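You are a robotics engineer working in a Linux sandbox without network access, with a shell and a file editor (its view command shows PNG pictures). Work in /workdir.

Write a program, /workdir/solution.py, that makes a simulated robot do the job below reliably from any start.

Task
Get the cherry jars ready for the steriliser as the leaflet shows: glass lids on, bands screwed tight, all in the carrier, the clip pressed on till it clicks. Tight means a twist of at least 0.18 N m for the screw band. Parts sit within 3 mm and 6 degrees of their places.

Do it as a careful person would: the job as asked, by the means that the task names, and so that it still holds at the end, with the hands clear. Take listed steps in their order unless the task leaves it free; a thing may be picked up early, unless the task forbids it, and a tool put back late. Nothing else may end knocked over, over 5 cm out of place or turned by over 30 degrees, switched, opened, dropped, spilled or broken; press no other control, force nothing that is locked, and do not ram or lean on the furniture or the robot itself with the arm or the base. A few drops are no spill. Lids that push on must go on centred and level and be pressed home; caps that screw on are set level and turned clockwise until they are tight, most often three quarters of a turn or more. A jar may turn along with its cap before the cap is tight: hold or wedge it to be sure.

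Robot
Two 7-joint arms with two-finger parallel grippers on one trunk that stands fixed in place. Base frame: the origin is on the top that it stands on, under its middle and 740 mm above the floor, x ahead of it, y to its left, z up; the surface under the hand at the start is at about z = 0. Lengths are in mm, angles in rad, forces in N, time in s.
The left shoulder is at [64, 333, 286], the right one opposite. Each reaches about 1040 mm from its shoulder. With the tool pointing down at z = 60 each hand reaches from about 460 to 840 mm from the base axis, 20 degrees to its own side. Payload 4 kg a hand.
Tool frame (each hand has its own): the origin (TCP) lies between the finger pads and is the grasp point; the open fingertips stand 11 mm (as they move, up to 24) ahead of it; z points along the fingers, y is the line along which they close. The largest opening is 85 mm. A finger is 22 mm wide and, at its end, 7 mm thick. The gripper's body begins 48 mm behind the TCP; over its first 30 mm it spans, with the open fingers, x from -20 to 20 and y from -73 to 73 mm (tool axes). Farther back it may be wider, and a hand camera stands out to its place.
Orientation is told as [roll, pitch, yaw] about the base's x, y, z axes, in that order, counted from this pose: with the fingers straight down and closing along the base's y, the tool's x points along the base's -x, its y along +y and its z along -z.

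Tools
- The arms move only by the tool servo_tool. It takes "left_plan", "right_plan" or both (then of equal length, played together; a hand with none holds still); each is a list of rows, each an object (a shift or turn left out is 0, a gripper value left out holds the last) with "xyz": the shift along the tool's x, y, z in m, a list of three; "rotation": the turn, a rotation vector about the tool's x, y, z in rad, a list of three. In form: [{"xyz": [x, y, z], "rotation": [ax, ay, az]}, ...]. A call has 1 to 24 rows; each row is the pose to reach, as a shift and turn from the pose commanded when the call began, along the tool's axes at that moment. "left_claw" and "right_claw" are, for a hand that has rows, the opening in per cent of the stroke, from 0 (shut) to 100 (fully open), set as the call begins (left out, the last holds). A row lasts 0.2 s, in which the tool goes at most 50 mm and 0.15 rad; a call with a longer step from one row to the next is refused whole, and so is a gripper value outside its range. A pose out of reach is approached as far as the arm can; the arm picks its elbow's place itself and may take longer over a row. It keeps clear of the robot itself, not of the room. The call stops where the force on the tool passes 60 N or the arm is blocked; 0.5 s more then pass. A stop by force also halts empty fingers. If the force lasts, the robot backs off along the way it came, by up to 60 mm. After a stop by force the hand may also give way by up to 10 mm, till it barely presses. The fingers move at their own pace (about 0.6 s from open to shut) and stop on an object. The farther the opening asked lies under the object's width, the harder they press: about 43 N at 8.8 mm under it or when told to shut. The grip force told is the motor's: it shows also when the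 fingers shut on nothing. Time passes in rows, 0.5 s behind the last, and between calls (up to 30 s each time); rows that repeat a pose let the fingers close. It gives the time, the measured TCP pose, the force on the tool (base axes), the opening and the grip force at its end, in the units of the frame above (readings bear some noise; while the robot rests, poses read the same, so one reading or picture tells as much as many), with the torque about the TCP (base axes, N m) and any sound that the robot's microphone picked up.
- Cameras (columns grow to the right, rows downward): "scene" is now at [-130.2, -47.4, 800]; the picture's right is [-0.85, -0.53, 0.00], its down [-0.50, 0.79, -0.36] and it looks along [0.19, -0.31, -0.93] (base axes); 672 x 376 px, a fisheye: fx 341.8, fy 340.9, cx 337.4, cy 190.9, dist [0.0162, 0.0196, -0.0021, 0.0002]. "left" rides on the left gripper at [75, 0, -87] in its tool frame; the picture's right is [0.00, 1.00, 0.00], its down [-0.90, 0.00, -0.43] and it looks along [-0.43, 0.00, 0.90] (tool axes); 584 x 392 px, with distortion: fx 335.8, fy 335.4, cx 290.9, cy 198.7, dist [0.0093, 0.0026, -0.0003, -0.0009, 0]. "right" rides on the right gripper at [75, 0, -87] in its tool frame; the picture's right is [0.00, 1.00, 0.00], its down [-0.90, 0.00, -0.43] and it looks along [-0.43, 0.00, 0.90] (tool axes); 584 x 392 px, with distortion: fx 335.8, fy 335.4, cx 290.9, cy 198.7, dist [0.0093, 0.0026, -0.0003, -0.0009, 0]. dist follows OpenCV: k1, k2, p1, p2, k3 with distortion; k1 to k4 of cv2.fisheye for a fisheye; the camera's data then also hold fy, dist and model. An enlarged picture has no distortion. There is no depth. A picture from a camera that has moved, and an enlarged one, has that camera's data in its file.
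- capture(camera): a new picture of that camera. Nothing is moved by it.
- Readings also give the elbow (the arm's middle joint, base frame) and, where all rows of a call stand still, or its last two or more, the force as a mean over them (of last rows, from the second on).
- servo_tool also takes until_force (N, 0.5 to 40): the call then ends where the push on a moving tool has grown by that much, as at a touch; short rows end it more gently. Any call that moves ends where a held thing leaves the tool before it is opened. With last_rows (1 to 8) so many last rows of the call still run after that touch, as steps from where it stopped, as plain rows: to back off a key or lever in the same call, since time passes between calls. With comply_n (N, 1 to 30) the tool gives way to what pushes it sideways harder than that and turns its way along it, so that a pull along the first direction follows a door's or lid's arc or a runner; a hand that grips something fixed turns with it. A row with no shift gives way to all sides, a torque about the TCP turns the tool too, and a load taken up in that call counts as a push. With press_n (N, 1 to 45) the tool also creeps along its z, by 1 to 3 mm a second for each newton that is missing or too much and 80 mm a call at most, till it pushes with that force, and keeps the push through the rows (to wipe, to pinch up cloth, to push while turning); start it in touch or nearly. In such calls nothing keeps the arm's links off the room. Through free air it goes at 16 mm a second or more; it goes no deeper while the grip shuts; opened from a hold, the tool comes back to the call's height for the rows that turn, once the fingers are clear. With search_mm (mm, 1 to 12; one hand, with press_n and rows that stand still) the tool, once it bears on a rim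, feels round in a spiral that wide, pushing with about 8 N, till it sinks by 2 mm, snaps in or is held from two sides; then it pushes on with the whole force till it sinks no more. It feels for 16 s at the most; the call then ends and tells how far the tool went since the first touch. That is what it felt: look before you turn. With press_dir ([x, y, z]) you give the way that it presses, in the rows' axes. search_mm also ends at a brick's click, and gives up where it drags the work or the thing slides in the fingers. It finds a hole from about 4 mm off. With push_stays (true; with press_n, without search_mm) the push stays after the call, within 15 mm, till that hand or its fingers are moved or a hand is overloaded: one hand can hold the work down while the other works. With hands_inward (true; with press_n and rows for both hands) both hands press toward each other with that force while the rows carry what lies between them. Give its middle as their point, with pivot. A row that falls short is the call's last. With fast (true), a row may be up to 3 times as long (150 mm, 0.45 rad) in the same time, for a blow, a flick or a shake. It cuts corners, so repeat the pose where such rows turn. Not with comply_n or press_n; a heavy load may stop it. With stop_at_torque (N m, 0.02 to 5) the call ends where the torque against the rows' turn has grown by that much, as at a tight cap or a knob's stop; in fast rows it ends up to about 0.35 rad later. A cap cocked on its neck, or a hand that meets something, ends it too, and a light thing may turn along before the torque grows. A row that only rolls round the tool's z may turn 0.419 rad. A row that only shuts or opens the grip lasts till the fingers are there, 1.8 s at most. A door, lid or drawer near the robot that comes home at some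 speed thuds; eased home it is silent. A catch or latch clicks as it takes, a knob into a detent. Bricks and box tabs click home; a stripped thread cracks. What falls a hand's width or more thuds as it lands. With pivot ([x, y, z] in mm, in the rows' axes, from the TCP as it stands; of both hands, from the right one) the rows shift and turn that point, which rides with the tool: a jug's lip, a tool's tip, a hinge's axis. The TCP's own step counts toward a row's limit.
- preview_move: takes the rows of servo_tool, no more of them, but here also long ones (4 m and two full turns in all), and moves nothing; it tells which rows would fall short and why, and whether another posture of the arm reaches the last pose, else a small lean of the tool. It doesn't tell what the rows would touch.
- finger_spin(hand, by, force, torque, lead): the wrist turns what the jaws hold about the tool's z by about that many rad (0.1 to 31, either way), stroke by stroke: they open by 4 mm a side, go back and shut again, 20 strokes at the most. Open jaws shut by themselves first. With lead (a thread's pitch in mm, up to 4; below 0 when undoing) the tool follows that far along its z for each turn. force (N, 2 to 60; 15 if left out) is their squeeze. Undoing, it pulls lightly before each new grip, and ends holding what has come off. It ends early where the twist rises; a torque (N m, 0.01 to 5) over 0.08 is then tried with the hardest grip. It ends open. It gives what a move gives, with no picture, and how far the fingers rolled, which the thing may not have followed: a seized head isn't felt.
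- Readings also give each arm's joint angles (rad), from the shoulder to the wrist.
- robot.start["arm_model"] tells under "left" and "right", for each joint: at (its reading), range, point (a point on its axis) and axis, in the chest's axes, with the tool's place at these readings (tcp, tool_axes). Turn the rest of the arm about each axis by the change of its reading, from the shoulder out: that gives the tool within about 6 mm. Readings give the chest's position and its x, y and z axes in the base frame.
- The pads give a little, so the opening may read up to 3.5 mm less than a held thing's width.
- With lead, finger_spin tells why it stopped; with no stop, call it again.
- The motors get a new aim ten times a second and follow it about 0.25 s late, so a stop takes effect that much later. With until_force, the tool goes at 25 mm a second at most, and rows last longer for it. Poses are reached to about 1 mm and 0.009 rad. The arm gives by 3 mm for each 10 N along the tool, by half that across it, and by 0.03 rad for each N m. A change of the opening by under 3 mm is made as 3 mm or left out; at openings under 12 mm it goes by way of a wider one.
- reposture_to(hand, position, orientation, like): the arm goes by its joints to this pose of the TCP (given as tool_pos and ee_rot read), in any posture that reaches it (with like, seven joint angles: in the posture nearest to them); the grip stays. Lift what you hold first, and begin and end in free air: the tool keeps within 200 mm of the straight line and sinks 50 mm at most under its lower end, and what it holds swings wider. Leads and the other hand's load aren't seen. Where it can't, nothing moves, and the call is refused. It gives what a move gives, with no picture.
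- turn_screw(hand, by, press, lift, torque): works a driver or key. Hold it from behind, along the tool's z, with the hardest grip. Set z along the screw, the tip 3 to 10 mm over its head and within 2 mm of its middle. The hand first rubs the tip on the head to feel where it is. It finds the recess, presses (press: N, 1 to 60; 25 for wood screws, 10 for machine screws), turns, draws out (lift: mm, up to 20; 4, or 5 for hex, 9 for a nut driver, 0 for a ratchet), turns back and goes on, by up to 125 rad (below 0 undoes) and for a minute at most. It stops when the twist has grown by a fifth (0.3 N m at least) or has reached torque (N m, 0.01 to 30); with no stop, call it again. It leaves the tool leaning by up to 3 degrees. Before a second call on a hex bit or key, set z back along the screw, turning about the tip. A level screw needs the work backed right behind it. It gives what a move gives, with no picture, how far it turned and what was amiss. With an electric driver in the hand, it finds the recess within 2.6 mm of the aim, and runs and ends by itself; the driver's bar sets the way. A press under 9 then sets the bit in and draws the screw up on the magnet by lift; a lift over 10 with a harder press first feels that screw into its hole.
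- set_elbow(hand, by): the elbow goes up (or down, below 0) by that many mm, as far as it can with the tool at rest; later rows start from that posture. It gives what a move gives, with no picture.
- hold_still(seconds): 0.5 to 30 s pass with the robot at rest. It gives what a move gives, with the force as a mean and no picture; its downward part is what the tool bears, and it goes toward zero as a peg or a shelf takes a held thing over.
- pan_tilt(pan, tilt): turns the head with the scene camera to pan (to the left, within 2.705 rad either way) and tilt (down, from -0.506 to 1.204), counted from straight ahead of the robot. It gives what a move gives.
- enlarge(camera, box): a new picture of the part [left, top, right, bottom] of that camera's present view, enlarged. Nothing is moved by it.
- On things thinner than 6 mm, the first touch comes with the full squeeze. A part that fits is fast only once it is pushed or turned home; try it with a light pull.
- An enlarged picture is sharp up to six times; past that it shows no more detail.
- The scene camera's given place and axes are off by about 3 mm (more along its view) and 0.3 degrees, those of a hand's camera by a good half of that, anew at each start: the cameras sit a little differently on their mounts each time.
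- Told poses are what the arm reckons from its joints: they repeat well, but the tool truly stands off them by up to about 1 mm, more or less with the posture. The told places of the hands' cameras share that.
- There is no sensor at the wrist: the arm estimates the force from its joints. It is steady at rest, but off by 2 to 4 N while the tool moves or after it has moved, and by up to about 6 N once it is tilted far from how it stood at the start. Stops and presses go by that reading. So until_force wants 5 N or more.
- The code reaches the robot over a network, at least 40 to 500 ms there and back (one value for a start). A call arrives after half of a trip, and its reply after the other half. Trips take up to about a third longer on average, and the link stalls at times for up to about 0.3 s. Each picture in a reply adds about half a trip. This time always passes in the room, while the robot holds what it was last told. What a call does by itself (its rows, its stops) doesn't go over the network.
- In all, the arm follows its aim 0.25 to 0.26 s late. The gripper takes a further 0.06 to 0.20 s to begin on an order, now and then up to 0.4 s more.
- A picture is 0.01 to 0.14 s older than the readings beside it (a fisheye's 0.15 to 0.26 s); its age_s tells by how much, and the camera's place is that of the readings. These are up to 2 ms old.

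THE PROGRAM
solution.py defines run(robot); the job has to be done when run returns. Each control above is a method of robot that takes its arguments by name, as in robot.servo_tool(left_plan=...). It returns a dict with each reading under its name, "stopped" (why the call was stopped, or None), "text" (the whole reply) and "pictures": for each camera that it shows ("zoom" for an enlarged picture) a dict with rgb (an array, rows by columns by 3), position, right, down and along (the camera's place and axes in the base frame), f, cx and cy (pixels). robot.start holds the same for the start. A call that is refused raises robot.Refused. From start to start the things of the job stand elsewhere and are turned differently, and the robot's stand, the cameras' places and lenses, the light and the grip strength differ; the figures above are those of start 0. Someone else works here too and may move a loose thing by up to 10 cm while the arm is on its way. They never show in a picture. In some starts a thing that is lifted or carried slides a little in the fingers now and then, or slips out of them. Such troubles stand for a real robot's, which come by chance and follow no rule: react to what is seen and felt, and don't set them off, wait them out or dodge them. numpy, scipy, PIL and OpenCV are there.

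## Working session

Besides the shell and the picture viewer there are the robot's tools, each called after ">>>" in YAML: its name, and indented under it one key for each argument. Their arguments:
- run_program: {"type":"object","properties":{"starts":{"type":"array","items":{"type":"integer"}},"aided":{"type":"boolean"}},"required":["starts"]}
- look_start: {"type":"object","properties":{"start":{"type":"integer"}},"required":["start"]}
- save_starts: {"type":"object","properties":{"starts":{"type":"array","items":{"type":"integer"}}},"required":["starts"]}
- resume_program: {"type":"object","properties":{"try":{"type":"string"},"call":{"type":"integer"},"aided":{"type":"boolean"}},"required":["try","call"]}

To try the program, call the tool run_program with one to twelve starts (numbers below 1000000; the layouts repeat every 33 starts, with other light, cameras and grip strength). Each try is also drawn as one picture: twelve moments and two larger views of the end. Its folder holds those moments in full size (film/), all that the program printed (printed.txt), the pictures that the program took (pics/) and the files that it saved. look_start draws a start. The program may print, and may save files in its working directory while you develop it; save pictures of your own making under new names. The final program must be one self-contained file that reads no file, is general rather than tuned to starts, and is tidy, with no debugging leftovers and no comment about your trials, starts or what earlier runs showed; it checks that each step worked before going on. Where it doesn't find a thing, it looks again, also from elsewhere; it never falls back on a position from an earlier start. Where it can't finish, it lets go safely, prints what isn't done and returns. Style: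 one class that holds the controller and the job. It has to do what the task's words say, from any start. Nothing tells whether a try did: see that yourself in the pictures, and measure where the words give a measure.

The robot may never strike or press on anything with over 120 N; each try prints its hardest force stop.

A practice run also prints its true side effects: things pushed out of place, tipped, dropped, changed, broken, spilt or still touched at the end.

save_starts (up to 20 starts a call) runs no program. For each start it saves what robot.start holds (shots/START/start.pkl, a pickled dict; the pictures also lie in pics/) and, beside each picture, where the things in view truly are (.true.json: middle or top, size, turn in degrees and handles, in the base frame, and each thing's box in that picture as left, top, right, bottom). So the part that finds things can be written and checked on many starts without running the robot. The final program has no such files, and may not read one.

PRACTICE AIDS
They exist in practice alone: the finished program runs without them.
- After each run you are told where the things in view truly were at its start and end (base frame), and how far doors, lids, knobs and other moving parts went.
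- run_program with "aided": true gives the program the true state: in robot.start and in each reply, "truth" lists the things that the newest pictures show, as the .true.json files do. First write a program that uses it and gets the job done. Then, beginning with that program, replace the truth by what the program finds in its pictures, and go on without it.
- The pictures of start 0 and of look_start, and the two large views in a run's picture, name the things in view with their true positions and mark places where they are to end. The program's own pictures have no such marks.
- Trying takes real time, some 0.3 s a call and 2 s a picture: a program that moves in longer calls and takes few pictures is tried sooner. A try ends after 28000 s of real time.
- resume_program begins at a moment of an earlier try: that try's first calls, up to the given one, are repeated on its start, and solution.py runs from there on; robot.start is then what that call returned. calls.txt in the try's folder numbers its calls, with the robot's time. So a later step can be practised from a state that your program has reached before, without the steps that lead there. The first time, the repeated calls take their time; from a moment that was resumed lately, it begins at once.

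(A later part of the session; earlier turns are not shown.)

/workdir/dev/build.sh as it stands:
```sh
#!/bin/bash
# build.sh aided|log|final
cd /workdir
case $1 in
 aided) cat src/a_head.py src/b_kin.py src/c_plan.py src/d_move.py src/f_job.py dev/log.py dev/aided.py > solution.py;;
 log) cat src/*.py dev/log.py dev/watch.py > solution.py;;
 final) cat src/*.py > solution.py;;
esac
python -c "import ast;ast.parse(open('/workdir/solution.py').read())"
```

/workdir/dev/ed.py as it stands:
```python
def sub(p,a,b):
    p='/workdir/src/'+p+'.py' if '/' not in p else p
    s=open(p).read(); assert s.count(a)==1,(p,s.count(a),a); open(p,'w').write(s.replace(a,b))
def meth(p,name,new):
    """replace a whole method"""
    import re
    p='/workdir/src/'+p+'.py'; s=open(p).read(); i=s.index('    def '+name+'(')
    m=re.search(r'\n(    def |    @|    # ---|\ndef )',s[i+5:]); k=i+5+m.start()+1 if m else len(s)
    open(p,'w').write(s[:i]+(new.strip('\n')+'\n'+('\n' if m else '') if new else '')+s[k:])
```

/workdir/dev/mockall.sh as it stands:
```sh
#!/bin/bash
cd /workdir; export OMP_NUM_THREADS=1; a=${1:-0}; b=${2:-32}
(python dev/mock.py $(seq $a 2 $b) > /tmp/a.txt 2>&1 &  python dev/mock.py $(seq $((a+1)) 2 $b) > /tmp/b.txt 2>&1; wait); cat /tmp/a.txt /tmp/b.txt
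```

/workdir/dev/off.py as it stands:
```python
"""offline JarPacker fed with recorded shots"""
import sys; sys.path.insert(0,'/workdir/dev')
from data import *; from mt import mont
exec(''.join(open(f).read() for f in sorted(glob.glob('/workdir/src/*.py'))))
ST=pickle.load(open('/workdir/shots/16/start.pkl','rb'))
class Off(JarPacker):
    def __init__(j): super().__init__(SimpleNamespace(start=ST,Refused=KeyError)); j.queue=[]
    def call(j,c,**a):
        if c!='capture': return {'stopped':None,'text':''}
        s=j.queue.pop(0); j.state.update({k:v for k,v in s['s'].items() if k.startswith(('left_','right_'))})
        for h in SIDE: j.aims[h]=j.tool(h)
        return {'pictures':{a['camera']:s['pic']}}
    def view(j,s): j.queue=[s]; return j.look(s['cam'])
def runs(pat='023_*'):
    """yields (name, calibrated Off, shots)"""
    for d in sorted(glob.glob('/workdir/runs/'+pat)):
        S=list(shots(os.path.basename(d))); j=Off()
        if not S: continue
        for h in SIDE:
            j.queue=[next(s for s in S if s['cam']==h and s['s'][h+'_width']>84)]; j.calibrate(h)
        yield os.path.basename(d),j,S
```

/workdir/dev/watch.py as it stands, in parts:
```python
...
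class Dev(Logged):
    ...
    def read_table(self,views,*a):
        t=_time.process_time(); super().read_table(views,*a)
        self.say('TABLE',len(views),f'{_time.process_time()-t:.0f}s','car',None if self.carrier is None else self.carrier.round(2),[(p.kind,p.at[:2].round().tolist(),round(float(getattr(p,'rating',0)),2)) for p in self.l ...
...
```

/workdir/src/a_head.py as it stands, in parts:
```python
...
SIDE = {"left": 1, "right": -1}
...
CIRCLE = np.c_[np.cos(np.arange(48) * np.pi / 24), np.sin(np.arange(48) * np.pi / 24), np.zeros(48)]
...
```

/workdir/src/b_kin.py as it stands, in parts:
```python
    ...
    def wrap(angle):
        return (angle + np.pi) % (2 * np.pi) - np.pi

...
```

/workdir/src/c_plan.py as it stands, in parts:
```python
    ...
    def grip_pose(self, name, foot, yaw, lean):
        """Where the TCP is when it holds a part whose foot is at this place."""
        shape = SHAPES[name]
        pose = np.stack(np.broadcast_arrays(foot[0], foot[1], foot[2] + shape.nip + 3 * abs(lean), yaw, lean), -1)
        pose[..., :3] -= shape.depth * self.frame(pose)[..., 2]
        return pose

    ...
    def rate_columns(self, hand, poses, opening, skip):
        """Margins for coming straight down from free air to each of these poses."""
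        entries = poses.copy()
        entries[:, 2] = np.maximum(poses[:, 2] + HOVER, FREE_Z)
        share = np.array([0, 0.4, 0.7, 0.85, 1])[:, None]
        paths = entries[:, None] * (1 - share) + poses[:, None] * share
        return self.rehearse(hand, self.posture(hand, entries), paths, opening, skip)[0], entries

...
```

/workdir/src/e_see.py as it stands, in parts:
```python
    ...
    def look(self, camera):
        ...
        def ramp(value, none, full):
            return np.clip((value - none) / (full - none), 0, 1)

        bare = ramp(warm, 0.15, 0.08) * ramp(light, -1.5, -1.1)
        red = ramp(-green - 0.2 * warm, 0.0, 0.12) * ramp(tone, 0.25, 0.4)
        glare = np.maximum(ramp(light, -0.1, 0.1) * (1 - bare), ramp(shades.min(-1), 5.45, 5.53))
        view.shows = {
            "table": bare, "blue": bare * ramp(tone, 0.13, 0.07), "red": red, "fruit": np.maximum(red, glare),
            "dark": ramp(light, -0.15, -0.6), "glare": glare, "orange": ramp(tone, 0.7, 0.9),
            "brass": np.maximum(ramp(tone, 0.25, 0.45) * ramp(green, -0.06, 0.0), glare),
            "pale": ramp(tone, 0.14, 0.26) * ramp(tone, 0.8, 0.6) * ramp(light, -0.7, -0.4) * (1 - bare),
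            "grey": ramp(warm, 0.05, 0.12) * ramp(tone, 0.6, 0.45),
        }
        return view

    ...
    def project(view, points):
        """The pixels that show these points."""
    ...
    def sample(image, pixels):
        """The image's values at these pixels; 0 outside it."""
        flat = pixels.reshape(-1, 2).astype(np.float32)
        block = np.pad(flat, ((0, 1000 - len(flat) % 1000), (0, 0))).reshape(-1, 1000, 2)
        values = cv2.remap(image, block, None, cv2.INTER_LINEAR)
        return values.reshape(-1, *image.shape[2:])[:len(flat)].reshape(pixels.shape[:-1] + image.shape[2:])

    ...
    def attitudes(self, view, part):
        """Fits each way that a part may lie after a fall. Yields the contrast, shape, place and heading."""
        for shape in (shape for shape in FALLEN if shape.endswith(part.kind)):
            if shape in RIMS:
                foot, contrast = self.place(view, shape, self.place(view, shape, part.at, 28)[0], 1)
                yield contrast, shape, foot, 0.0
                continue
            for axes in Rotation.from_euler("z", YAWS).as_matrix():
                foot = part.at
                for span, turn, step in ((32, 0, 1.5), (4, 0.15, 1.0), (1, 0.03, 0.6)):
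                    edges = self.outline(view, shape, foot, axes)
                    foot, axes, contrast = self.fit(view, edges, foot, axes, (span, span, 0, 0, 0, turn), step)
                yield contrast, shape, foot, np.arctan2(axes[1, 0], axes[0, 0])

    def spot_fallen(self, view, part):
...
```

View /workdir/dev/t.jpg

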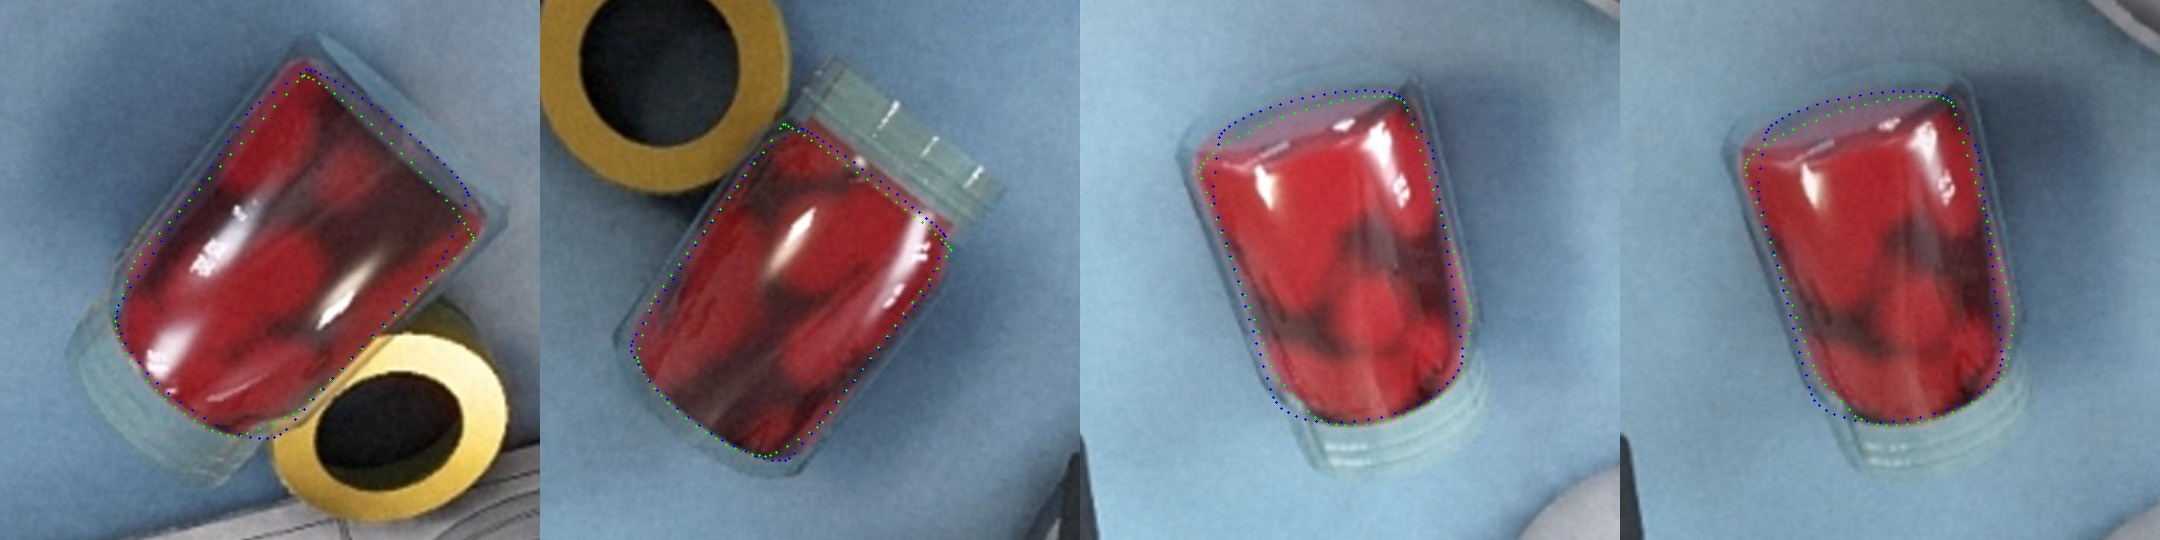

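```bash
cd /workdir && python - <<'E'
import sys; sys.path.insert(0,'dev')
from ed import *
sub('src/e_see.py','''            "grey": ramp(warm, 0.05, 0.12) * ramp(tone, 0.6, 0.45),
''','''            "grey": ramp(warm, 0.05, 0.12) * ramp(tone, 0.6, 0.45), "glass": ramp(green, 0.005, 0.03),
''')
sub('src/e_see.py','''                yield contrast, shape, foot, np.arctan2(axes[1, 0], axes[0, 0])
''','''                if part.kind == "jar":
                    neck = foot + (CIRCLE * [2, 12, 0] + [33, 0, 36]) @ axes.T
                    contrast += 0.06 * (self.sample(view.shows["glass"], self.project(view, neck)).mean() - 0.5)
                yield contrast, shape, foot, np.arctan2(axes[1, 0], axes[0, 0])
''')
E
cat > /tmp/t3.py <<'E'
import sys; sys.path.insert(0,'/workdir/dev')
from off import *
for pat in sys.argv[1:]:
 for name,j,S in runs(pat):
  for s in S:
    if s['cam']=='scene' or not s['truth'] or s['s'][s['cam']+'_width']<60: continue
    T=[t for t in s['truth'] if t['name']=='cherry jar' and 80<t['tilt']<100]; p=np.array(s['s'][s['cam']+'_tool_pos'])
    if not T or np.hypot(*(p[:2]-T[0]['centre'][:2]))>40 or not 100<p[2]<170: continue
    v=j.view(s)
    A=sorted([a for a in j.attitudes(v,SimpleNamespace(kind='jar',at=np.r_[T[0]['centre'][:2],0])) if a[1]=='lying jar'],key=lambda a:-a[0]); B=[A[0],next(a for a in A if abs(j.wrap(a[3]-A[0][3]))>2)]
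    g=lambda a:j.sample(v.shows['glass'],j.project(v,a[2]+(CIRCLE*[2,12,0]+[33,0,36])@Rotation.from_euler('z',a[3]).as_matrix().T)).mean()
    print(name,s['n'],[(round(float(a[0]),3),round(float(g(a)),2),round(float(np.hypot(*(a[2][:2]-T[0]['centre'][:2]))))) for a in B],flush=True)
E
export OMP_NUM_THREADS=1; (python /tmp/t3.py '042_start310' '025_*' '034_*' '026_*' & python /tmp/t3.py '033_*' '035_*' '036_*' '037_*' '040_*'; wait)
```

```text
033_start100 219 [(0.619, 0.94, 1), (0.554, 0.07, 13)]
042_start310 79 [(0.684, 0.86, 5), (0.586, 0.02, 11)]
033_start100 223 [(0.69, 0.67, 1), (0.592, 0.0, 12)]
042_start310 185 [(0.657, 1.0, 1), (0.621, 0.1, 14)]
033_start100 227 [(0.567, 0.52, 1), (0.532, 0.2, 15)]
042_start310 313 [(0.609, 0.47, 4), (0.529, 0.25, 12)]
033_start100 288 [(0.634, 0.82, 1), (0.588, 0.06, 13)]
042_start310 383 [(0.601, 0.39, 4), (0.534, 0.3, 12)]
033_start100 292 [(0.709, 0.92, 2), (0.62, 0.02, 12)]
025_start100 83 [(0.548, 0.11, 3), (0.522, 0.13, 13)]
033_start100 296 [(0.654, 0.48, 2), (0.574, 0.02, 12)]
025_start100 101 [(0.573, 0.13, 1), (0.571, 0.36, 13)]
033_start16 189 [(0.744, 0.95, 3), (0.622, 0.01, 10)]
025_start100 206 [(0.677, 0.77, 1), (0.632, 0.01, 13)]
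033_start16 193 [(0.579, 0.28, 3), (0.526, 0.12, 14)]
025_start100 232 [(0.647, 0.67, 3), (0.62, 0.0, 13)]
033_start16 197 [(0.727, 1.0, 1), (0.639, 0.05, 12)]
025_start100 318 [(0.606, 0.39, 2), (0.567, 0.06, 13)]
033_start16 258 [(0.644, 0.37, 2), (0.583, 0.01, 12)]
025_start100 349 [(0.691, 0.82, 1), (0.634, 0.0, 12)]
033_start16 262 [(0.708, 0.55, 2), (0.623, 0.0, 12)]
033_start16 266 [(0.715, 0.96, 2), (0.628, 0.01, 11)]
034_start135 61 [(0.683, 0.68, 4), (0.575, 0.11, 11)]
034_start135 99 [(0.689, 0.63, 2), (0.625, 0.01, 11)]
034_start135 137 [(0.698, 0.71, 2), (0.62, 0.02, 11)]
034_start135 175 [(0.691, 0.68, 2), (0.624, 0.0, 11)]
034_start135 213 [(0.673, 0.56, 4), (0.592, 0.05, 11)]
034_start135 250 [(0.654, 0.49, 3), (0.572, 0.18, 10)]
034_start135 295 [(0.622, 0.53, 4), (0.54, 0.13, 12)]
034_start151 70 [(0.634, 0.23, 1), (0.57, 0.01, 12)]
034_start151 107 [(0.649, 0.84, 1), (0.593, 0.07, 13)]
037_start224 106 [(0.59, 0.62, 2), (0.552, 0.14, 13)]
034_start151 143 [(0.653, 0.93, 1), (0.597, 0.09, 13)]
037_start250 178 [(0.7, 0.94, 3), (0.577, 0.0, 12)]
034_start151 180 [(0.654, 0.91, 1), (0.598, 0.1, 13)]
037_start250 298 [(0.63, 1.0, 2), (0.564, 0.08, 13)]
034_start151 236 [(0.656, 0.92, 1), (0.596, 0.06, 13)]
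037_start250 408 [(0.686, 1.0, 2), (0.618, 0.05, 12)]
037_start250 441 [(0.574, 0.74, 1), (0.526, 0.02, 15)]
```

```bash
cd /workdir && sed -i 's/self.project(view, neck)).mean() - 0.5)/self.project(view, neck)).mean() - 0.3)/' src/e_see.py; timeout 570 bash dev/mockall.sh 0 65 | cut -c1-170 | grep -i "not fin\|LIMIT\|HANDS\|FAIL\|Error\|SURVEY\|^[47] \|^19 \|^27 " ; wc -l /tmp/a.txt /tmp/b.txt
```

```text
4 jR-0.2 jR-0.2 ~jL-0.6h280 jL lL lR+0.2 lR-0.3 bR bL bR Tr:160- Tr:105- Tl:0 cL -0.5/3 | 818s cpu10
7 jR jR-0.2 jL-0.3h281 lR lR+0.2 lR bR bL bL+0.3 Tr:50 Tr:105- Tl:0 cR +0.5/3 | 834s cpu9
19 jR jR-0.2 ~jL-0.3h351 jR+0.2 lL+0.2 lL+0.3 lL-0.3 bR bR bR-0.2 Tr:105- Tr:[129, -156, 260] Tr:[176, -223, 260] cR +0.5/3 | 882s cpu18
27 jL jL+0.2 jL+0.3h281 lL+0.2 lR-0.3 ~lR lL-0.2 bL bR-0.3 bL+0.3 Tl:50 Tl:105- Tl:0 cL +0.5/3 | 933s cpu11
  33 /tmp/a.txt
  33 /tmp/b.txt
  66 total
```

```bash
cd /workdir && timeout 575 bash dev/mockall.sh 66 150 | cut -c1-170 | grep -i "not fin\|LIMIT\|HANDS\|FAIL\|Error\|SURVEY" ; wc -l /tmp/a.txt /tmp/b.txt; bash dev/build.sh log
```

```text
  43 /tmp/a.txt
  42 /tmp/b.txt
  85 total
```

>>> run_program:
  starts: [337,363,370,374,382,367,361,347,356,353,339,352]
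  aided: true

```text
start 337: the program ran to its end; ended at 1103 s after 492 calls; force stops 0; side effects: none; picture: runs/045_start337/film.png
truly, at the start (base frame, mm): jar carrier middle [111.0, 138.0, 57.0], turned -57.0 degrees; cherry jar middle [-106.0, 175.0, 39.0], turned 47.0 degrees; glass lid middle [218.0, -29.0, 7.0], turned 108.0 degrees; cherry jar middle [-110.0, 400.0, 39.0], turned -87.0 degrees; glass lid middle [429.0, -94.0, 7.0], turned 83.0 degrees; cherry jar middle [-50.0, 239.0, 39.0], turned 136.0 degrees; glass lid middle [202.0, -139.0, 7.0], turned -3.0 degrees; screw band middle [86.0, -106.0, 11.0], turned 114.0 degrees; screw band middle [256.0, 188.0, 11.0], turned 18.0 degrees; screw band middle [156.0, -218.0, 11.0], turned 115.0 degrees; spring clip middle [326.0, 40.0, 14.0], turned -13.0 degrees; jar leaflet middle [350.0, 331.0, 133.0], turned -50.0 degrees
truly, at the end (base frame, mm): jar carrier middle [111.0, 140.0, 57.0], turned -58.0 degrees; glass lid middle [112.0, 93.0, 83.0], turned 39.0 degrees; cherry jar middle [112.0, 93.0, 43.0], turned -157.0 degrees; glass lid middle [69.0, 163.0, 83.0], turned 51.0 degrees; cherry jar middle [69.0, 163.0, 43.0], turned 3.0 degrees; glass lid middle [152.0, 167.0, 83.0], turned -62.0 degrees; screw band middle [112.0, 93.0, 81.0], turned -162.0 degrees; screw band middle [152.0, 166.0, 81.0], turned 126.0 degrees; screw band middle [69.0, 163.0, 81.0], turned 151.0 degrees; spring clip middle [111.0, 140.0, 107.0], turned 2.0 degrees; jar leaflet middle [350.0, 331.0, 133.0], turned -50.0 degrees

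start 363: the program ran to its end; ended at 1068 s after 567 calls; force stops 0; side effects: none; picture: runs/045_start363/film.png
truly, at the start (base frame, mm): jar carrier middle [276.0, -173.0, 57.0], turned -55.0 degrees; cherry jar middle [10.0, -183.0, 39.0], turned 40.0 degrees; glass lid middle [509.0, -452.0, 7.0], turned -80.0 degrees; cherry jar middle [109.0, -4.0, 39.0], turned 32.0 degrees; glass lid middle [395.0, -308.0, 7.0], turned -29.0 degrees; cherry jar middle [225.0, 58.0, 39.0], turned 151.0 degrees; glass lid middle [218.0, -323.0, 7.0], turned 31.0 degrees; screw band middle [354.0, -30.0, 11.0], turned 47.0 degrees; screw band middle [298.0, -547.0, 11.0], turned -103.0 degrees; screw band middle [659.0, -303.0, 11.0], turned 34.0 degrees; spring clip middle [523.0, -275.0, 14.0], turned -46.0 degrees; jar leaflet middle [512.0, 67.0, 133.0], turned -44.0 degrees
truly, at the end (base frame, mm): jar carrier middle [277.0, -174.0, 57.0], turned -55.0 degrees; cherry jar middle [282.0, -222.0, 43.0], turned 78.0 degrees; glass lid middle [234.0, -152.0, 83.0], turned -107.0 degrees; cherry jar middle [317.0, -147.0, 43.0], turned -45.0 degrees; glass lid middle [281.0, -223.0, 83.0], turned -74.0 degrees; cherry jar middle [234.0, -153.0, 43.0], turned 50.0 degrees; glass lid middle [318.0, -147.0, 83.0], turned -37.0 degrees; screw band middle [317.0, -147.0, 81.0], turned 123.0 degrees; screw band middle [282.0, -222.0, 81.0], turned 42.0 degrees; screw band middle [234.0, -153.0, 81.0], turned 152.0 degrees; spring clip middle [277.0, -174.0, 107.0], turned 5.0 degrees; jar leaflet middle [512.0, 67.0, 133.0], turned -44.0 degrees

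start 370: the program ran to its end; ended at 1012 s after 527 calls; force stops 0; side effects: none; picture: runs/045_start370/film.png
truly, at the start (base frame, mm): jar carrier middle [111.0, 138.0, 57.0], turned -57.0 degrees; cherry jar middle [-106.0, 175.0, 39.0], turned 47.0 degrees; glass lid middle [218.0, -29.0, 7.0], turned 108.0 degrees; cherry jar middle [-110.0, 400.0, 39.0], turned -87.0 degrees; glass lid middle [429.0, -94.0, 7.0], turned 83.0 degrees; cherry jar middle [-50.0, 239.0, 39.0], turned 136.0 degrees; glass lid middle [202.0, -139.0, 7.0], turned -3.0 degrees; screw band middle [86.0, -106.0, 11.0], turned 114.0 degrees; screw band middle [256.0, 188.0, 11.0], turned 18.0 degrees; screw band middle [156.0, -218.0, 11.0], turned 115.0 degrees; spring clip middle [326.0, 40.0, 14.0], turned -13.0 degrees; jar leaflet middle [350.0, 331.0, 133.0], turned -50.0 degrees
truly, at the end (base frame, mm): jar carrier middle [111.0, 139.0, 57.0], turned -58.0 degrees; cherry jar middle [152.0, 166.0, 43.0], turned -58.0 degrees; glass lid middle [113.0, 92.0, 83.0], turned 46.0 degrees; cherry jar middle [112.0, 92.0, 43.0], turned -20.0 degrees; glass lid middle [69.0, 162.0, 83.0], turned 57.0 degrees; cherry jar middle [69.0, 163.0, 43.0], turned 5.0 degrees; glass lid middle [152.0, 167.0, 83.0], turned -63.0 degrees; screw band middle [112.0, 92.0, 81.0], turned -160.0 degrees; screw band middle [152.0, 166.0, 81.0], turned 96.0 degrees; screw band middle [69.0, 163.0, 81.0], turned 152.0 degrees; spring clip middle [111.0, 139.0, 107.0], turned 4.0 degrees; jar leaflet middle [350.0, 331.0, 133.0], turned -50.0 degrees

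start 374: the program ran to its end; ended at 903 s after 437 calls; force stops 0; side effects: none; picture: runs/045_start374/film.png
truly, at the start (base frame, mm): jar carrier middle [274.0, -120.0, 57.0], turned -41.0 degrees; cherry jar middle [90.0, -137.0, 39.0], turned 128.0 degrees; glass lid middle [330.0, -284.0, 7.0], turned -142.0 degrees; cherry jar middle [215.0, 177.0, 39.0], turned 61.0 degrees; glass lid middle [448.0, -544.0, 7.0], turned 52.0 degrees; cherry jar middle [133.0, -1.0, 39.0], turned 79.0 degrees; glass lid middle [616.0, -354.0, 7.0], turned 23.0 degrees; screw band middle [344.0, 23.0, 11.0], turned 143.0 degrees; screw band middle [283.0, -426.0, 11.0], turned 157.0 degrees; screw band middle [623.0, -198.0, 11.0], turned 157.0 degrees; spring clip middle [510.0, -149.0, 14.0], turned -41.0 degrees; jar leaflet middle [515.0, 91.0, 133.0], turned -41.0 degrees
truly, at the end (base frame, mm): jar carrier middle [274.0, -120.0, 57.0], turned -41.0 degrees; cherry jar middle [228.0, -112.0, 43.0], turned 159.0 degrees; glass lid middle [291.0, -166.0, 83.0], turned -139.0 degrees; cherry jar middle [291.0, -166.0, 43.0], turned 18.0 degrees; glass lid middle [229.0, -112.0, 83.0], turned 143.0 degrees; cherry jar middle [307.0, -83.0, 43.0], turned 14.0 degrees; glass lid middle [307.0, -83.0, 83.0], turned -2.0 degrees; screw band middle [228.0, -112.0, 81.0], turned -85.0 degrees; screw band middle [307.0, -83.0, 81.0], turned -55.0 degrees; screw band middle [291.0, -166.0, 81.0], turned -43.0 degrees; spring clip middle [274.0, -120.0, 107.0], turned -40.0 degrees; jar leaflet middle [515.0, 91.0, 133.0], turned -41.0 degrees

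start 382: the program ran to its end; ended at 955 s after 516 calls; force stops 0; side effects: none; picture: runs/045_start382/film.png
truly, at the start (base frame, mm): jar carrier middle [148.0, 176.0, 57.0], turned 125.0 degrees; cherry jar middle [130.0, -20.0, 39.0], turned 120.0 degrees; glass lid middle [165.0, -155.0, 7.0], turned 40.0 degrees; cherry jar middle [-118.0, 294.0, 39.0], turned -154.0 degrees; glass lid middle [86.0, -164.0, 7.0], turned 128.0 degrees; cherry jar middle [-89.0, 391.0, 39.0], turned 133.0 degrees; glass lid middle [149.0, -275.0, 7.0], turned 152.0 degrees; screw band middle [307.0, -141.0, 11.0], turned 3.0 degrees; screw band middle [264.0, 21.0, 11.0], turned -118.0 degrees; screw band middle [286.0, -259.0, 11.0], turned -73.0 degrees; spring clip middle [409.0, -74.0, 14.0], turned -79.0 degrees; jar leaflet middle [356.0, 243.0, 133.0], turned -58.0 degrees
truly, at the end (base frame, mm): jar carrier middle [148.0, 177.0, 57.0], turned 125.0 degrees; cherry jar middle [192.0, 158.0, 43.0], turned 43.0 degrees; glass lid middle [192.0, 158.0, 83.0], turned -53.0 degrees; cherry jar middle [110.0, 151.0, 43.0], turned 157.0 degrees; glass lid middle [110.0, 150.0, 83.0], turned 109.0 degrees; cherry jar middle [144.0, 226.0, 43.0], turned -14.0 degrees; glass lid middle [145.0, 226.0, 83.0], turned -14.0 degrees; screw band middle [110.0, 151.0, 81.0], turned 124.0 degrees; screw band middle [192.0, 158.0, 81.0], turned -10.0 degrees; screw band middle [144.0, 226.0, 81.0], turned -69.0 degrees; spring clip middle [148.0, 177.0, 107.0], turned -55.0 degrees; jar leaflet middle [356.0, 243.0, 133.0], turned -58.0 degrees

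start 367: the program ran to its end; ended at 1156 s after 404 calls; force stops 0; side effects: none; picture: runs/045_start367/film.png
truly, at the start (base frame, mm): jar carrier middle [115.0, 117.0, 57.0], turned -64.0 degrees; cherry jar middle [-109.0, 173.0, 39.0], turned -74.0 degrees; glass lid middle [79.0, -161.0, 7.0], turned -126.0 degrees; cherry jar middle [-25.0, 420.0, 39.0], turned -113.0 degrees; glass lid middle [230.0, -149.0, 7.0], turned -144.0 degrees; cherry jar middle [4.0, 222.0, 39.0], turned 64.0 degrees; glass lid middle [233.0, -248.0, 7.0], turned 140.0 degrees; screw band middle [301.0, -198.0, 11.0], turned 62.0 degrees; screw band middle [231.0, 221.0, 11.0], turned 153.0 degrees; screw band middle [395.0, -140.0, 11.0], turned 106.0 degrees; spring clip middle [337.0, -6.0, 14.0], turned 81.0 degrees; jar leaflet middle [394.0, 273.0, 133.0], turned -56.0 degrees
truly, at the end (base frame, mm): jar carrier middle [115.0, 117.0, 57.0], turned -64.0 degrees; cherry jar middle [111.0, 69.0, 43.0], turned 17.0 degrees; glass lid middle [79.0, -161.0, 7.0], turned -126.0 degrees; cherry jar middle [-80.0, 402.0, 26.0], turned -75.0 degrees; glass lid middle [230.0, -149.0, 7.0], turned -144.0 degrees; cherry jar middle [158.0, 138.0, 43.0], turned -22.0 degrees; glass lid middle [233.0, -248.0, 7.0], turned 140.0 degrees; screw band middle [301.0, -198.0, 11.0], turned 62.0 degrees; screw band middle [231.0, 221.0, 11.0], turned 153.0 degrees; screw band middle [395.0, -140.0, 11.0], turned 106.0 degrees; spring clip middle [337.0, -6.0, 14.0], turned 81.0 degrees; scrap dish middle [-176.0, 504.0, 11.0], turned -56.0 degrees; domed lid middle [-197.0, 659.0, 18.0], turned -56.0 degrees
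Not finished: a jar could not be found, reached or seated. Left to do: 1 jar(s) to put in place, 3 lid(s) to put in place, 3 band(s) to put in place, 1 clip(s) to put in place, 3 band(s) to tighten, the clip to press on.

start 361: the program ran to its end; ended at 901 s after 469 calls; force stops 0; side effects: none; picture: runs/045_start361/film.png
truly, at the start (base frame, mm): jar carrier middle [307.0, 0.0, 57.0], turned -86.0 degrees; cherry jar middle [223.0, 149.0, 39.0], turned -117.0 degrees; glass lid middle [303.0, -196.0, 7.0], turned -37.0 degrees; cherry jar middle [304.0, 209.0, 39.0], turned 19.0 degrees; glass lid middle [402.0, -215.0, 7.0], turned 42.0 degrees; cherry jar middle [384.0, 226.0, 39.0], turned -47.0 degrees; glass lid middle [187.0, -409.0, 7.0], turned -173.0 degrees; screw band middle [474.0, -113.0, 11.0], turned 173.0 degrees; screw band middle [308.0, -410.0, 11.0], turned -9.0 degrees; screw band middle [167.0, -225.0, 11.0], turned -122.0 degrees; spring clip middle [567.0, -269.0, 14.0], turned 93.0 degrees; jar leaflet middle [613.0, 93.0, 133.0], turned -81.0 degrees
truly, at the end (base frame, mm): jar carrier middle [308.0, 1.0, 57.0], turned -86.0 degrees; cherry jar middle [357.0, 5.0, 43.0], turned 101.0 degrees; glass lid middle [288.0, -42.0, 83.0], turned -105.0 degrees; cherry jar middle [282.0, 40.0, 43.0], turned -109.0 degrees; glass lid middle [356.0, 4.0, 83.0], turned -70.0 degrees; cherry jar middle [288.0, -42.0, 43.0], turned -145.0 degrees; glass lid middle [282.0, 40.0, 83.0], turned 146.0 degrees; screw band middle [357.0, 5.0, 81.0], turned -131.0 degrees; screw band middle [282.0, 40.0, 81.0], turned 165.0 degrees; screw band middle [288.0, -42.0, 81.0], turned -20.0 degrees; spring clip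 middle [308.0, 1.0, 107.0], turned 155.0 degrees; jar leaflet middle [613.0, 93.0, 133.0], turned -81.0 degrees; domed lid middle [266.0, 640.0, 18.0], turned -81.0 degrees; knurled nut middle [129.0, 608.0, 6.0], turned -81.0 degrees

start 347: the program ran to its end; ended at 1279 s after 617 calls; force stops 0; side effects: none; picture: runs/045_start347/film.png
truly, at the start (base frame, mm): jar carrier middle [192.0, -15.0, 57.0], turned 167.0 degrees; cherry jar middle [461.0, 247.0, 39.0], turned -42.0 degrees; glass lid middle [444.0, -314.0, 7.0], turned -136.0 degrees; cherry jar middle [379.0, 116.0, 39.0], turned -45.0 degrees; glass lid middle [307.0, -272.0, 7.0], turned -20.0 degrees; cherry jar middle [347.0, -6.0, 39.0], turned -96.0 degrees; glass lid middle [452.0, -189.0, 7.0], turned -56.0 degrees; screw band middle [107.0, -205.0, 11.0], turned -127.0 degrees; screw band middle [315.0, -160.0, 11.0], turned -141.0 degrees; screw band middle [250.0, -391.0, 11.0], turned -129.0 degrees; spring clip middle [445.0, -58.0, 14.0], turned -114.0 degrees; jar leaflet middle [643.0, -129.0, 133.0], turned -102.0 degrees
truly, at the end (base frame, mm): jar carrier middle [192.0, -15.0, 57.0], turned 167.0 degrees; cherry jar middle [181.0, -61.0, 43.0], turned 173.0 degrees; glass lid middle [239.0, 0.0, 83.0], turned -179.0 degrees; cherry jar middle [157.0, 19.0, 43.0], turned 171.0 degrees; glass lid middle [156.0, 19.0, 83.0], turned -17.0 degrees; cherry jar middle [239.0, -1.0, 43.0], turned 104.0 degrees; glass lid middle [182.0, -61.0, 83.0], turned -178.0 degrees; screw band middle [239.0, -1.0, 81.0], turned -66.0 degrees; screw band middle [181.0, -61.0, 81.0], turned -30.0 degrees; screw band middle [157.0, 19.0, 81.0], turned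 -15.0 degrees; spring clip middle [192.0, -15.0, 107.0], turned -135.0 degrees

start 356: the program ran to its end; ended at 1269 s after 636 calls; force stops 0; side effects: none; picture: runs/045_start356/film.png
truly, at the start (base frame, mm): jar carrier middle [272.0, 100.0, 57.0], turned -67.0 degrees; cherry jar middle [386.0, 428.0, 39.0], turned -57.0 degrees; glass lid middle [448.0, 13.0, 7.0], turned 57.0 degrees; cherry jar middle [272.0, 325.0, 39.0], turned 21.0 degrees; glass lid middle [241.0, -76.0, 7.0], turned 112.0 degrees; cherry jar middle [430.0, 270.0, 39.0], turned 127.0 degrees; glass lid middle [281.0, -157.0, 7.0], turned -13.0 degrees; screw band middle [361.0, -71.0, 11.0], turned -168.0 degrees; screw band middle [338.0, -235.0, 11.0], turned 18.0 degrees; screw band middle [72.0, -213.0, 11.0], turned 96.0 degrees; spring clip middle [587.0, -182.0, 14.0], turned 120.0 degrees; jar leaflet middle [606.0, 126.0, 133.0], turned -83.0 degrees
truly, at the end (base frame, mm): jar carrier middle [272.0, 101.0, 57.0], turned -67.0 degrees; cherry jar middle [265.0, 53.0, 43.0], turned 149.0 degrees; glass lid middle [317.0, 119.0, 83.0], turned -38.0 degrees; cherry jar middle [233.0, 130.0, 43.0], turned -72.0 degrees; glass lid middle [265.0, 54.0, 83.0], turned 32.0 degrees; cherry jar middle [316.0, 120.0, 43.0], turned 2.0 degrees; glass lid middle [233.0, 131.0, 83.0], turned -72.0 degrees; screw band middle [265.0, 53.0, 81.0], turned -93.0 degrees; screw band middle [233.0, 130.0, 81.0], turned -142.0 degrees; screw band middle [316.0, 120.0, 81.0], turned -54.0 degrees; spring clip middle [272.0, 101.0, 107.0], turned 173.0 degrees; jar leaflet middle [606.0, 126.0, 133.0], turned -83.0 degrees; scrap dish middle [207.0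, 584.0, 11.0], turned -82.0 degrees; knurled nut middle [121.0, 703.0, 6.0], turned -82.0 degrees; crank middle [116.0, 587.0, 17.0], turned -82.0 degrees

start 353: the program ran to its end; ended at 849 s after 466 calls; force stops 0; side effects: none; picture: runs/045_start353/film.png
truly, at the start (base frame, mm): jar carrier middle [374.0, -25.0, 57.0], turned -70.0 degrees; cherry jar middle [220.0, 166.0, 39.0], turned 2.0 degrees; glass lid middle [192.0, 29.0, 7.0], turned -72.0 degrees; cherry jar middle [320.0, 328.0, 39.0], turned -34.0 degrees; glass lid middle [251.0, -382.0, 7.0], turned -34.0 degrees; cherry jar middle [328.0, 173.0, 39.0], turned 143.0 degrees; glass lid middle [341.0, -258.0, 7.0], turned 7.0 degrees; screw band middle [149.0, -182.0, 11.0], turned 53.0 degrees; screw band middle [221.0, -283.0, 11.0], turned -171.0 degrees; screw band middle [432.0, -254.0, 11.0], turned -155.0 degrees; spring clip middle [568.0, -267.0, 14.0], turned -102.0 degrees; jar leaflet middle [603.0, 34.0, 133.0], turned -88.0 degrees
truly, at the end (base frame, mm): jar carrier middle [374.0, -25.0, 57.0], turned -70.0 degrees; cherry jar middle [420.0, -9.0, 43.0], turned -106.0 degrees; glass lid middle [340.0, 6.0, 83.0], turned -123.0 degrees; cherry jar middle [365.0, -71.0, 43.0], turned -146.0 degrees; glass lid middle [419.0, -9.0, 83.0], turned -35.0 degrees; cherry jar middle [339.0, 6.0, 43.0], turned 108.0 degrees; glass lid middle [365.0, -71.0, 83.0], turned -28.0 degrees; screw band middle [339.0, 6.0, 81.0], turned -130.0 degrees; screw band middle [420.0, -9.0, 81.0], turned -56.0 degrees; screw band middle [365.0, -71.0, 81.0], turned -34.0 degrees; spring clip middle [374.0, -25.0, 107.0], turned -71.0 degrees; jar leaflet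 middle [603.0, 34.0, 133.0], turned -88.0 degrees; knurled nut middle [252.0, 633.0, 6.0], turned -90.0 degrees; domed lid middle [392.0, 643.0, 18.0], turned -90.0 degrees

start 339: the program ran to its end; ended at 1000 s after 456 calls; force stops 0; side effects: none; picture: runs/045_start339/film.png
truly, at the start (base frame, mm): jar carrier middle [372.0, -29.0, 57.0], turned -94.0 degrees; cherry jar middle [242.0, 132.0, 39.0], turned -108.0 degrees; glass lid middle [205.0, -48.0, 7.0], turned 134.0 degrees; cherry jar middle [367.0, 245.0, 39.0], turned 6.0 degrees; glass lid middle [237.0, -383.0, 7.0], turned -89.0 degrees; cherry jar middle [445.0, 127.0, 39.0], turned 174.0 degrees; glass lid middle [227.0, -171.0, 7.0], turned 67.0 degrees; screw band middle [144.0, -154.0, 11.0], turned -154.0 degrees; screw band middle [262.0, -267.0, 11.0], turned -84.0 degrees; screw band middle [437.0, -392.0, 11.0], turned -45.0 degrees; spring clip middle [404.0, -237.0, 14.0], turned -101.0 degrees; jar leaflet middle [633.0, -60.0, 133.0], turned -97.0 degrees
truly, at the end (base frame, mm): jar carrier middle [373.0, -29.0, 57.0], turned -94.0 degrees; cherry jar middle [347.0, -68.0, 43.0], turned 139.0 degrees; glass lid middle [347.0, -69.0, 83.0], turned 38.0 degrees; cherry jar middle [421.0, -31.0, 43.0], turned -101.0 degrees; glass lid middle [353.0, 13.0, 83.0], turned -155.0 degrees; cherry jar middle [353.0, 14.0, 43.0], turned 81.0 degrees; glass lid middle [421.0, -31.0, 83.0], turned 6.0 degrees; screw band middle [347.0, -68.0, 81.0], turned -35.0 degrees; screw band middle [421.0, -31.0, 81.0], turned 26.0 degrees; screw band middle [353.0, 14.0, 81.0], turned 95.0 degrees; spring clip middle [373.0, -29.0, 107.0], turned -94.0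 degrees; jar leaflet middle [633.0, -60.0, 133.0], turned -97.0 degrees

start 352: the program ran to its end; ended at 851 s after 446 calls; force stops 0; side effects: none; picture: runs/045_start352/film.png
truly, at the start (base frame, mm): jar carrier middle [325.0, 140.0, 57.0], turned -87.0 degrees; cherry jar middle [100.0, 181.0, 39.0], turned 82.0 degrees; glass lid middle [283.0, -4.0, 7.0], turned -101.0 degrees; cherry jar middle [364.0, 297.0, 39.0], turned -41.0 degrees; glass lid middle [306.0, -141.0, 7.0], turned 139.0 degrees; cherry jar middle [390.0, 434.0, 39.0], turned -77.0 degrees; glass lid middle [141.0, -201.0, 7.0], turned 16.0 degrees; screw band middle [89.0, 27.0, 11.0], turned -164.0 degrees; screw band middle [464.0, 140.0, 11.0], turned 99.0 degrees; screw band middle [444.0, -264.0, 11.0], turned -142.0 degrees; spring clip middle [434.0, -76.0, 14.0], turned 27.0 degrees; jar leaflet middle [615.0, 153.0, 133.0], turned -83.0 degrees
truly, at the end (base frame, mm): jar carrier middle [326.0, 140.0, 57.0], turned -87.0 degrees; cherry jar middle [304.0, 98.0, 43.0], turned -25.0 degrees; glass lid middle [305.0, 98.0, 83.0], turned -162.0 degrees; cherry jar middle [301.0, 180.0, 43.0], turned -154.0 degrees; glass lid middle [375.0, 142.0, 83.0], turned 84.0 degrees; cherry jar middle [375.0, 142.0, 43.0], turned 156.0 degrees; glass lid middle [300.0, 179.0, 83.0], turned -19.0 degrees; screw band middle [304.0, 98.0, 81.0], turned -26.0 degrees; screw band middle [375.0, 142.0, 81.0], turned 168.0 degrees; screw band middle [301.0, 180.0, 81.0], turned 5.0 degrees; spring clip middle [326.0, 140.0, 107.0], turned 32.0 degrees; jar leaflet middle [615.0, 153.0, 133.0], turned -83.0 degrees
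```

```bash
cd /workdir; for d in runs/045_*; do echo -n "${d#runs/045_start}: "; grep -h "EVENT\|left the tool" $d/log.txt | grep -v "survey run" | sed 's/.*left the tool.*/SLIP/; s/EVENT //; s/ true.*//' | cut -c1-50 | tr '\n' ';' | cut -c1-420; echo; done; grep -n -B6 -A2 "left the tool" runs/045_start367/log.txt | cut -c1-230
```

```text
337: fail sight jar ;survey start_over;moved jar carrier [111.0, 138.0, 57.0] [111.0, 140;

339: 
347: SLIP;fail put jar ;survey start_over;fallen lying jar [326.  57.   0.] 2.02;survey fetch;fallen lying jar [328.  56.   0.] 2.02;survey turn_over;SLIP;fail put lid ;survey start_over;fallen upturned lid [ 278. -223.    0.] 0.0;survey turn_over;

352: 
353: fail take clip ;survey start_over;

356: SLIP;fail put band ;survey start_over;fallen upturned band [328. -26.   0.] 0.0;SLIP;fail put band ;survey start_over;fallen upturned band [329. -26.   0.] 0.0;fallen upturned band [ 161. -118.    0.] 0.0;survey turn_over;fallen lying band [375. -83.   0.] -2.1;fallen upturned band [ 162. -118.    0.] 0.0;survey turn_over;fallen upturned band [ 161. -117.    0.] 0.0;survey turn_over;fallen lying band [ 215. -105.    

361: 
363: SLIP;fail tighten [('jar', [281.0, -221.0, 43.0], 166.0;survey screw;SLIP;fail put clip ;survey start_over;

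367: SLIP;fail put jar ;survey start_over;fallen lying jar [-47. 164.   0.] -2.72;SLIP;fail put jar ;survey start_over;fallen lying jar [-51. 164.   0.] -2.77;survey turn_over;fallen lying jar [181. -40.   0.] 2.89;survey turn_over;survey fetch;fallen lying jar [-65. 407.   0.] 0.28;survey fetch;fallen lying jar [-64. 406.   0.] 0.27;survey fetch;fallen lying jar [-85. 401.   0.] -2.84;

370: fail take jar ;survey start_over;

374: 
382: 
28-RESULT sight jar 
29-21 reachable<feasible<fetch preview_move {} ['every row is in reach']
30-22 48s take<fetch R 1 {'right_claw': 84.7} [3.3, 220.8, 130.4] [-0.002, -0.171, 0.523] F [2.2, 1.2, -0.5] Tz 0.15 0.08 w 72.2 q3 -0.063 
31-23 53s feel<take R 14 {'until_force': 8} [2.6, 221.1, 50.5] [0.0, -0.171, 0.523] F [0.5, 1.1, 1.2] Tz 0.07 0.07 w 72.5 q3 -0.035 
32-24 55s grip<take<fetch R 1 {'right_claw': 0.0} [2.4, 221.3, 50.4] [0.0, -0.171, 0.525] F [0.5, 1.4, 0.8] Tz 0.1 0.07 w 51.1 q3 -0.037 
33-RESULT take jar 
34:25 57s put<fetch R 17 {} [7.1, 218.9, 179.1] [-0.002, -0.166, 0.482] F [0.9, 0.9, 0.2] Tz 0.05 0.08 w 0.4 q3 -0.059 ['stopped in row 5 (right hand): the held thing left the tool']
35-26 58s grip<bring_back<put<fetch R 1 {'right_claw': 0.0} [7.2, 218.9, 179.0] [-0.002, -0.168, 0.482] F [1.3, 0.6, 0.3] Tz 0.08 0.08 w 0.0 q3 -0.059 
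36-27 60s grip<bring_back<put<fetch R 1 {'right_claw': 75.3} [7.2, 218.9, 178.9] [-0.003, -0.166, 0.482] F [1.3, 0.6, 0.3] Tz 0.08 0.07 w 64.0 q3 -0.059 
--
105-RESULT sight jar 
106-77 reachable<feasible<fetch preview_move {} ['every row is in reach']
107-78 176s take<fetch L 1 {'left_claw': 84.7} [-25.6, 423.8, 121.1] [0.0, -0.549, -1.569] F [-0.6, 0.4, 0.2] Tz 0.06 0.01 w 72.5 q3 0.086 
108-79 180s feel<take L 12 {'until_force': 8} [-25.8, 423.7, 50.8] [0.0, -0.549, -1.569] F [-0.8, 0.4, 0.2] Tz 0.16 0.02 w 72.5 q3 0.089 
109-80 182s grip<take<fetch L 1 {'left_claw': 0.0} [-25.7, 423.9, 50.8] [0.0, -0.549, -1.569] F [-1.3, 0.8, 0.1] Tz 0.16 0.0 w 51.1 q3 0.089 
110-RESULT take jar 
111:81 184s put<fetch L 24 {} [-25.8, 423.7, 214.8] [-0.006, -0.539, -1.569] F [-1.2, 1.9, -0.6] Tz -0.02 0.0 w 8.9 q3 0.098 ['stopped in row 6 (left hand): the held thing left the tool']
112-82 184s grip<bring_back<put<fetch L 1 {'left_claw': 0.0} [-25.8, 423.7, 214.5] [-0.006, -0.539, -1.569] F [-0.9, 1.2, -0.9] Tz -0.02 -0.01 w 0.0 q3 0.098 
113-83 186s grip<bring_back<put<fetch L 1 {'left_claw': 75.3} [-25.8, 423.7, 214.4] [-0.004, -0.539, -1.569] F [-1.0, 1.2, -0.9] Tz -0.01 -0.01 w 64.8 q3 0.098 
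```

```bash
cd /workdir && cat dev/tfall.py; cat > /tmp/t4.py <<'E'
import sys,time; sys.path.insert(0,'/workdir/dev')
from off import *
name,j,S=next(runs('045_start367'))
print(j.arms['left'].limits.T)
K=[s for s in S if 'survey' in s['who'] and 'calib' not in s['who']]
j.read_table([j.view(s) for s in K[:5]])
for r in j.rings:
    if min(np.hypot(*(r.at-p)) for p in([111,69],[158,138]))<25: r.holds=['jar']
j.read_table([j.view(s) for s in K[-29:]],0.1)
print([(p.kind,p.at.round()[:2].tolist()) for p in j.loose if p.kind=='jar'],[np.round(c).tolist() for c in j.clutter if np.hypot(c[0]+85,c[1]-401)<220])
p=[p for p in j.loose if p.kind=='jar'][0]; p.shape='lying jar'; p.at=np.array([-85.,401,0]); p.heading=-2.84
pickle.dump({k:getattr(j,k) for k in('loose','rings','clutter','leaflets','table','carrier')},open('/tmp/w367.pkl','wb'))
for h in SIDE:
  for lean in(0,.3,-.3,.55,-.55,.7,-.7,.9,-.9):
    y=p.heading+np.array([0,.3,-.3,.55,-.55]); y=np.r_[y,y+np.pi]
    print(h,lean,j.rate_columns(h,j.grip_pose(p.shape,p.at,y,lean),80,[p])[0].round().astype(int))
E
OMP_NUM_THREADS=1 python /tmp/t4.py; grep -n "sight<fetch PIC" runs/045_start367/log.txt | tail -3
```

```text
"""feasibility of turn-over plans for random fallen parts that rolled against something"""
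import sys; sys.path.insert(0,'/workdir/dev')
from mock import *
for s in map(int,sys.argv[1:]):
    out=[]; t0=time.time()
    for shape in('lying jar','lying jar','upturned lid','upturned band'):
        j=Mock(s%33,0); j.rng=np.random.default_rng(s*9+len(out)); j.clutter=[]; name=shape.split()[1]; done=list(KINDS)[:list(KINDS).index(name)]
        j.loose=[p for p in j.loose if p.kind not in done]
        for r in j.rings: r.holds=list(done)
        p=[p for p in j.loose if p.kind==name][j.rng.integers(3)]; j.loose=[o for o in j.loose if o is p or o.kind!=name]; j.rings[0].holds+=[name]; j.rings[1].holds+=[name]
        p.shape=shape; p.heading=h=j.rng.uniform(0,7); tag=''; ax=np.array([np.cos(h),np.sin(h),0])
        for _ in range(j.rng.integers(10,70)):
            if j.distance(p.at+[0,0,5]+np.outer([-12,0,12] if name=='jar' else [0],ax),[p]).min()<KINDS[name].radius-3: tag='*'; break
            p.at=p.at+2*np.cross([0,0,1],ax)
        for k in range(5):
            plan=next(j.plan_fetches(name),None)
            if not plan: tag+=f'NONE{p.at[:2].round()}'; break
            if plan.take[4]!=plan.put[4]: tag+=f'{plan.hand[0]}{plan.take[4]:+.1f}'; break
            tag+='~' if plan.part is p else 'n'; plan.part.at=plan.goal.foot; plan.part.heading+=plan.put[3]-plan.take[3]
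        out.append(shape[0]+name[0]+':'+tag)
    print(s,*out,f'{time.time()-t0:.0f}s',flush=True)
[[-3.05433 -2.19911 -3.05433  0.03491 -3.05433 -2.04204 -3.05433]
 [ 3.05433  2.19911  3.05433  2.53073  3.05433  2.04204  3.05433]]
[('jar', [-64.0, 398.0])] [[-170.0, 510.0, 62.0, 140.0], [-250.0, 460.0, 22.0, 40.0], [-110.0, 500.0, 22.0, 60.0], [-230.0, 520.0, 22.0, 80.0], [-220.0, 540.0, 22.0, 70.0], [-180.0, 570.0, 22.0, 50.0], [-160.0, 570.0, 22.0, 50.0]]
left 0 [-20 -20 -20 -20  -8 -20 -20 -20 -20 -20]
left 0.3 [ -2 -23  -5 -36 -17 -13  -4 -20 -25 -24]
left -0.3 [-13  -4 -20 -25 -37  -2 -23  -2 -36  -4]
left 0.55 [-24 -20  -7  -8 -24 -27  -9 -43 -18 -51]
left -0.55 [-27  -9 -46 -18 -66 -25 -20  -6   3  -2]
left 0.7 [-33  -7 -12 -10 -26 -33 -10 -53 -10 -64]
left -0.7 [-33 -10 -53 -10 -86 -33  -7 -12  19  -8]
left 0.9 [-35  -9 -17  -8 -28 -35  -7 -60 -19 -76]
left -0.9 [-35  -7 -60  -3 -85 -35   3  -3  23 -20]
right 0 [-1 -1 -1 -1 -1 -1 -1 -1 -1 -1]
right 0.3 [ -1  -1  -1 -12  -1  -1  -1  -1  -1  -1]
right -0.3 [ -1  -1  -1  -1  -1  -1  -1  -1 -12  -1]
right 0.55 [ -1 -53  -1 -31  -1  -1  -1  -1  -1 -93]
right -0.55 [ -1  -1  -1  -1 -93  -1 -53  -1 -31  -1]
right 0.7 [ -1 -72  -1 -48  -1  -1  -1  -1  -1 -79]
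right -0.7 [ -1  -1  -1  -1 -86  -1 -71  -1 -48  -1]
right 0.9 [ -1 -58  -1 -54  -1  -1  -1  -1  -1 -65]
right -0.9 [ -1  -1  -1  -1 -85  -1 -58  -1 -54  -1]
313:246 look<sight<fetch PIC left
405:327 look<sight<fetch PIC left
492:403 look<sight<fetch PIC left
```

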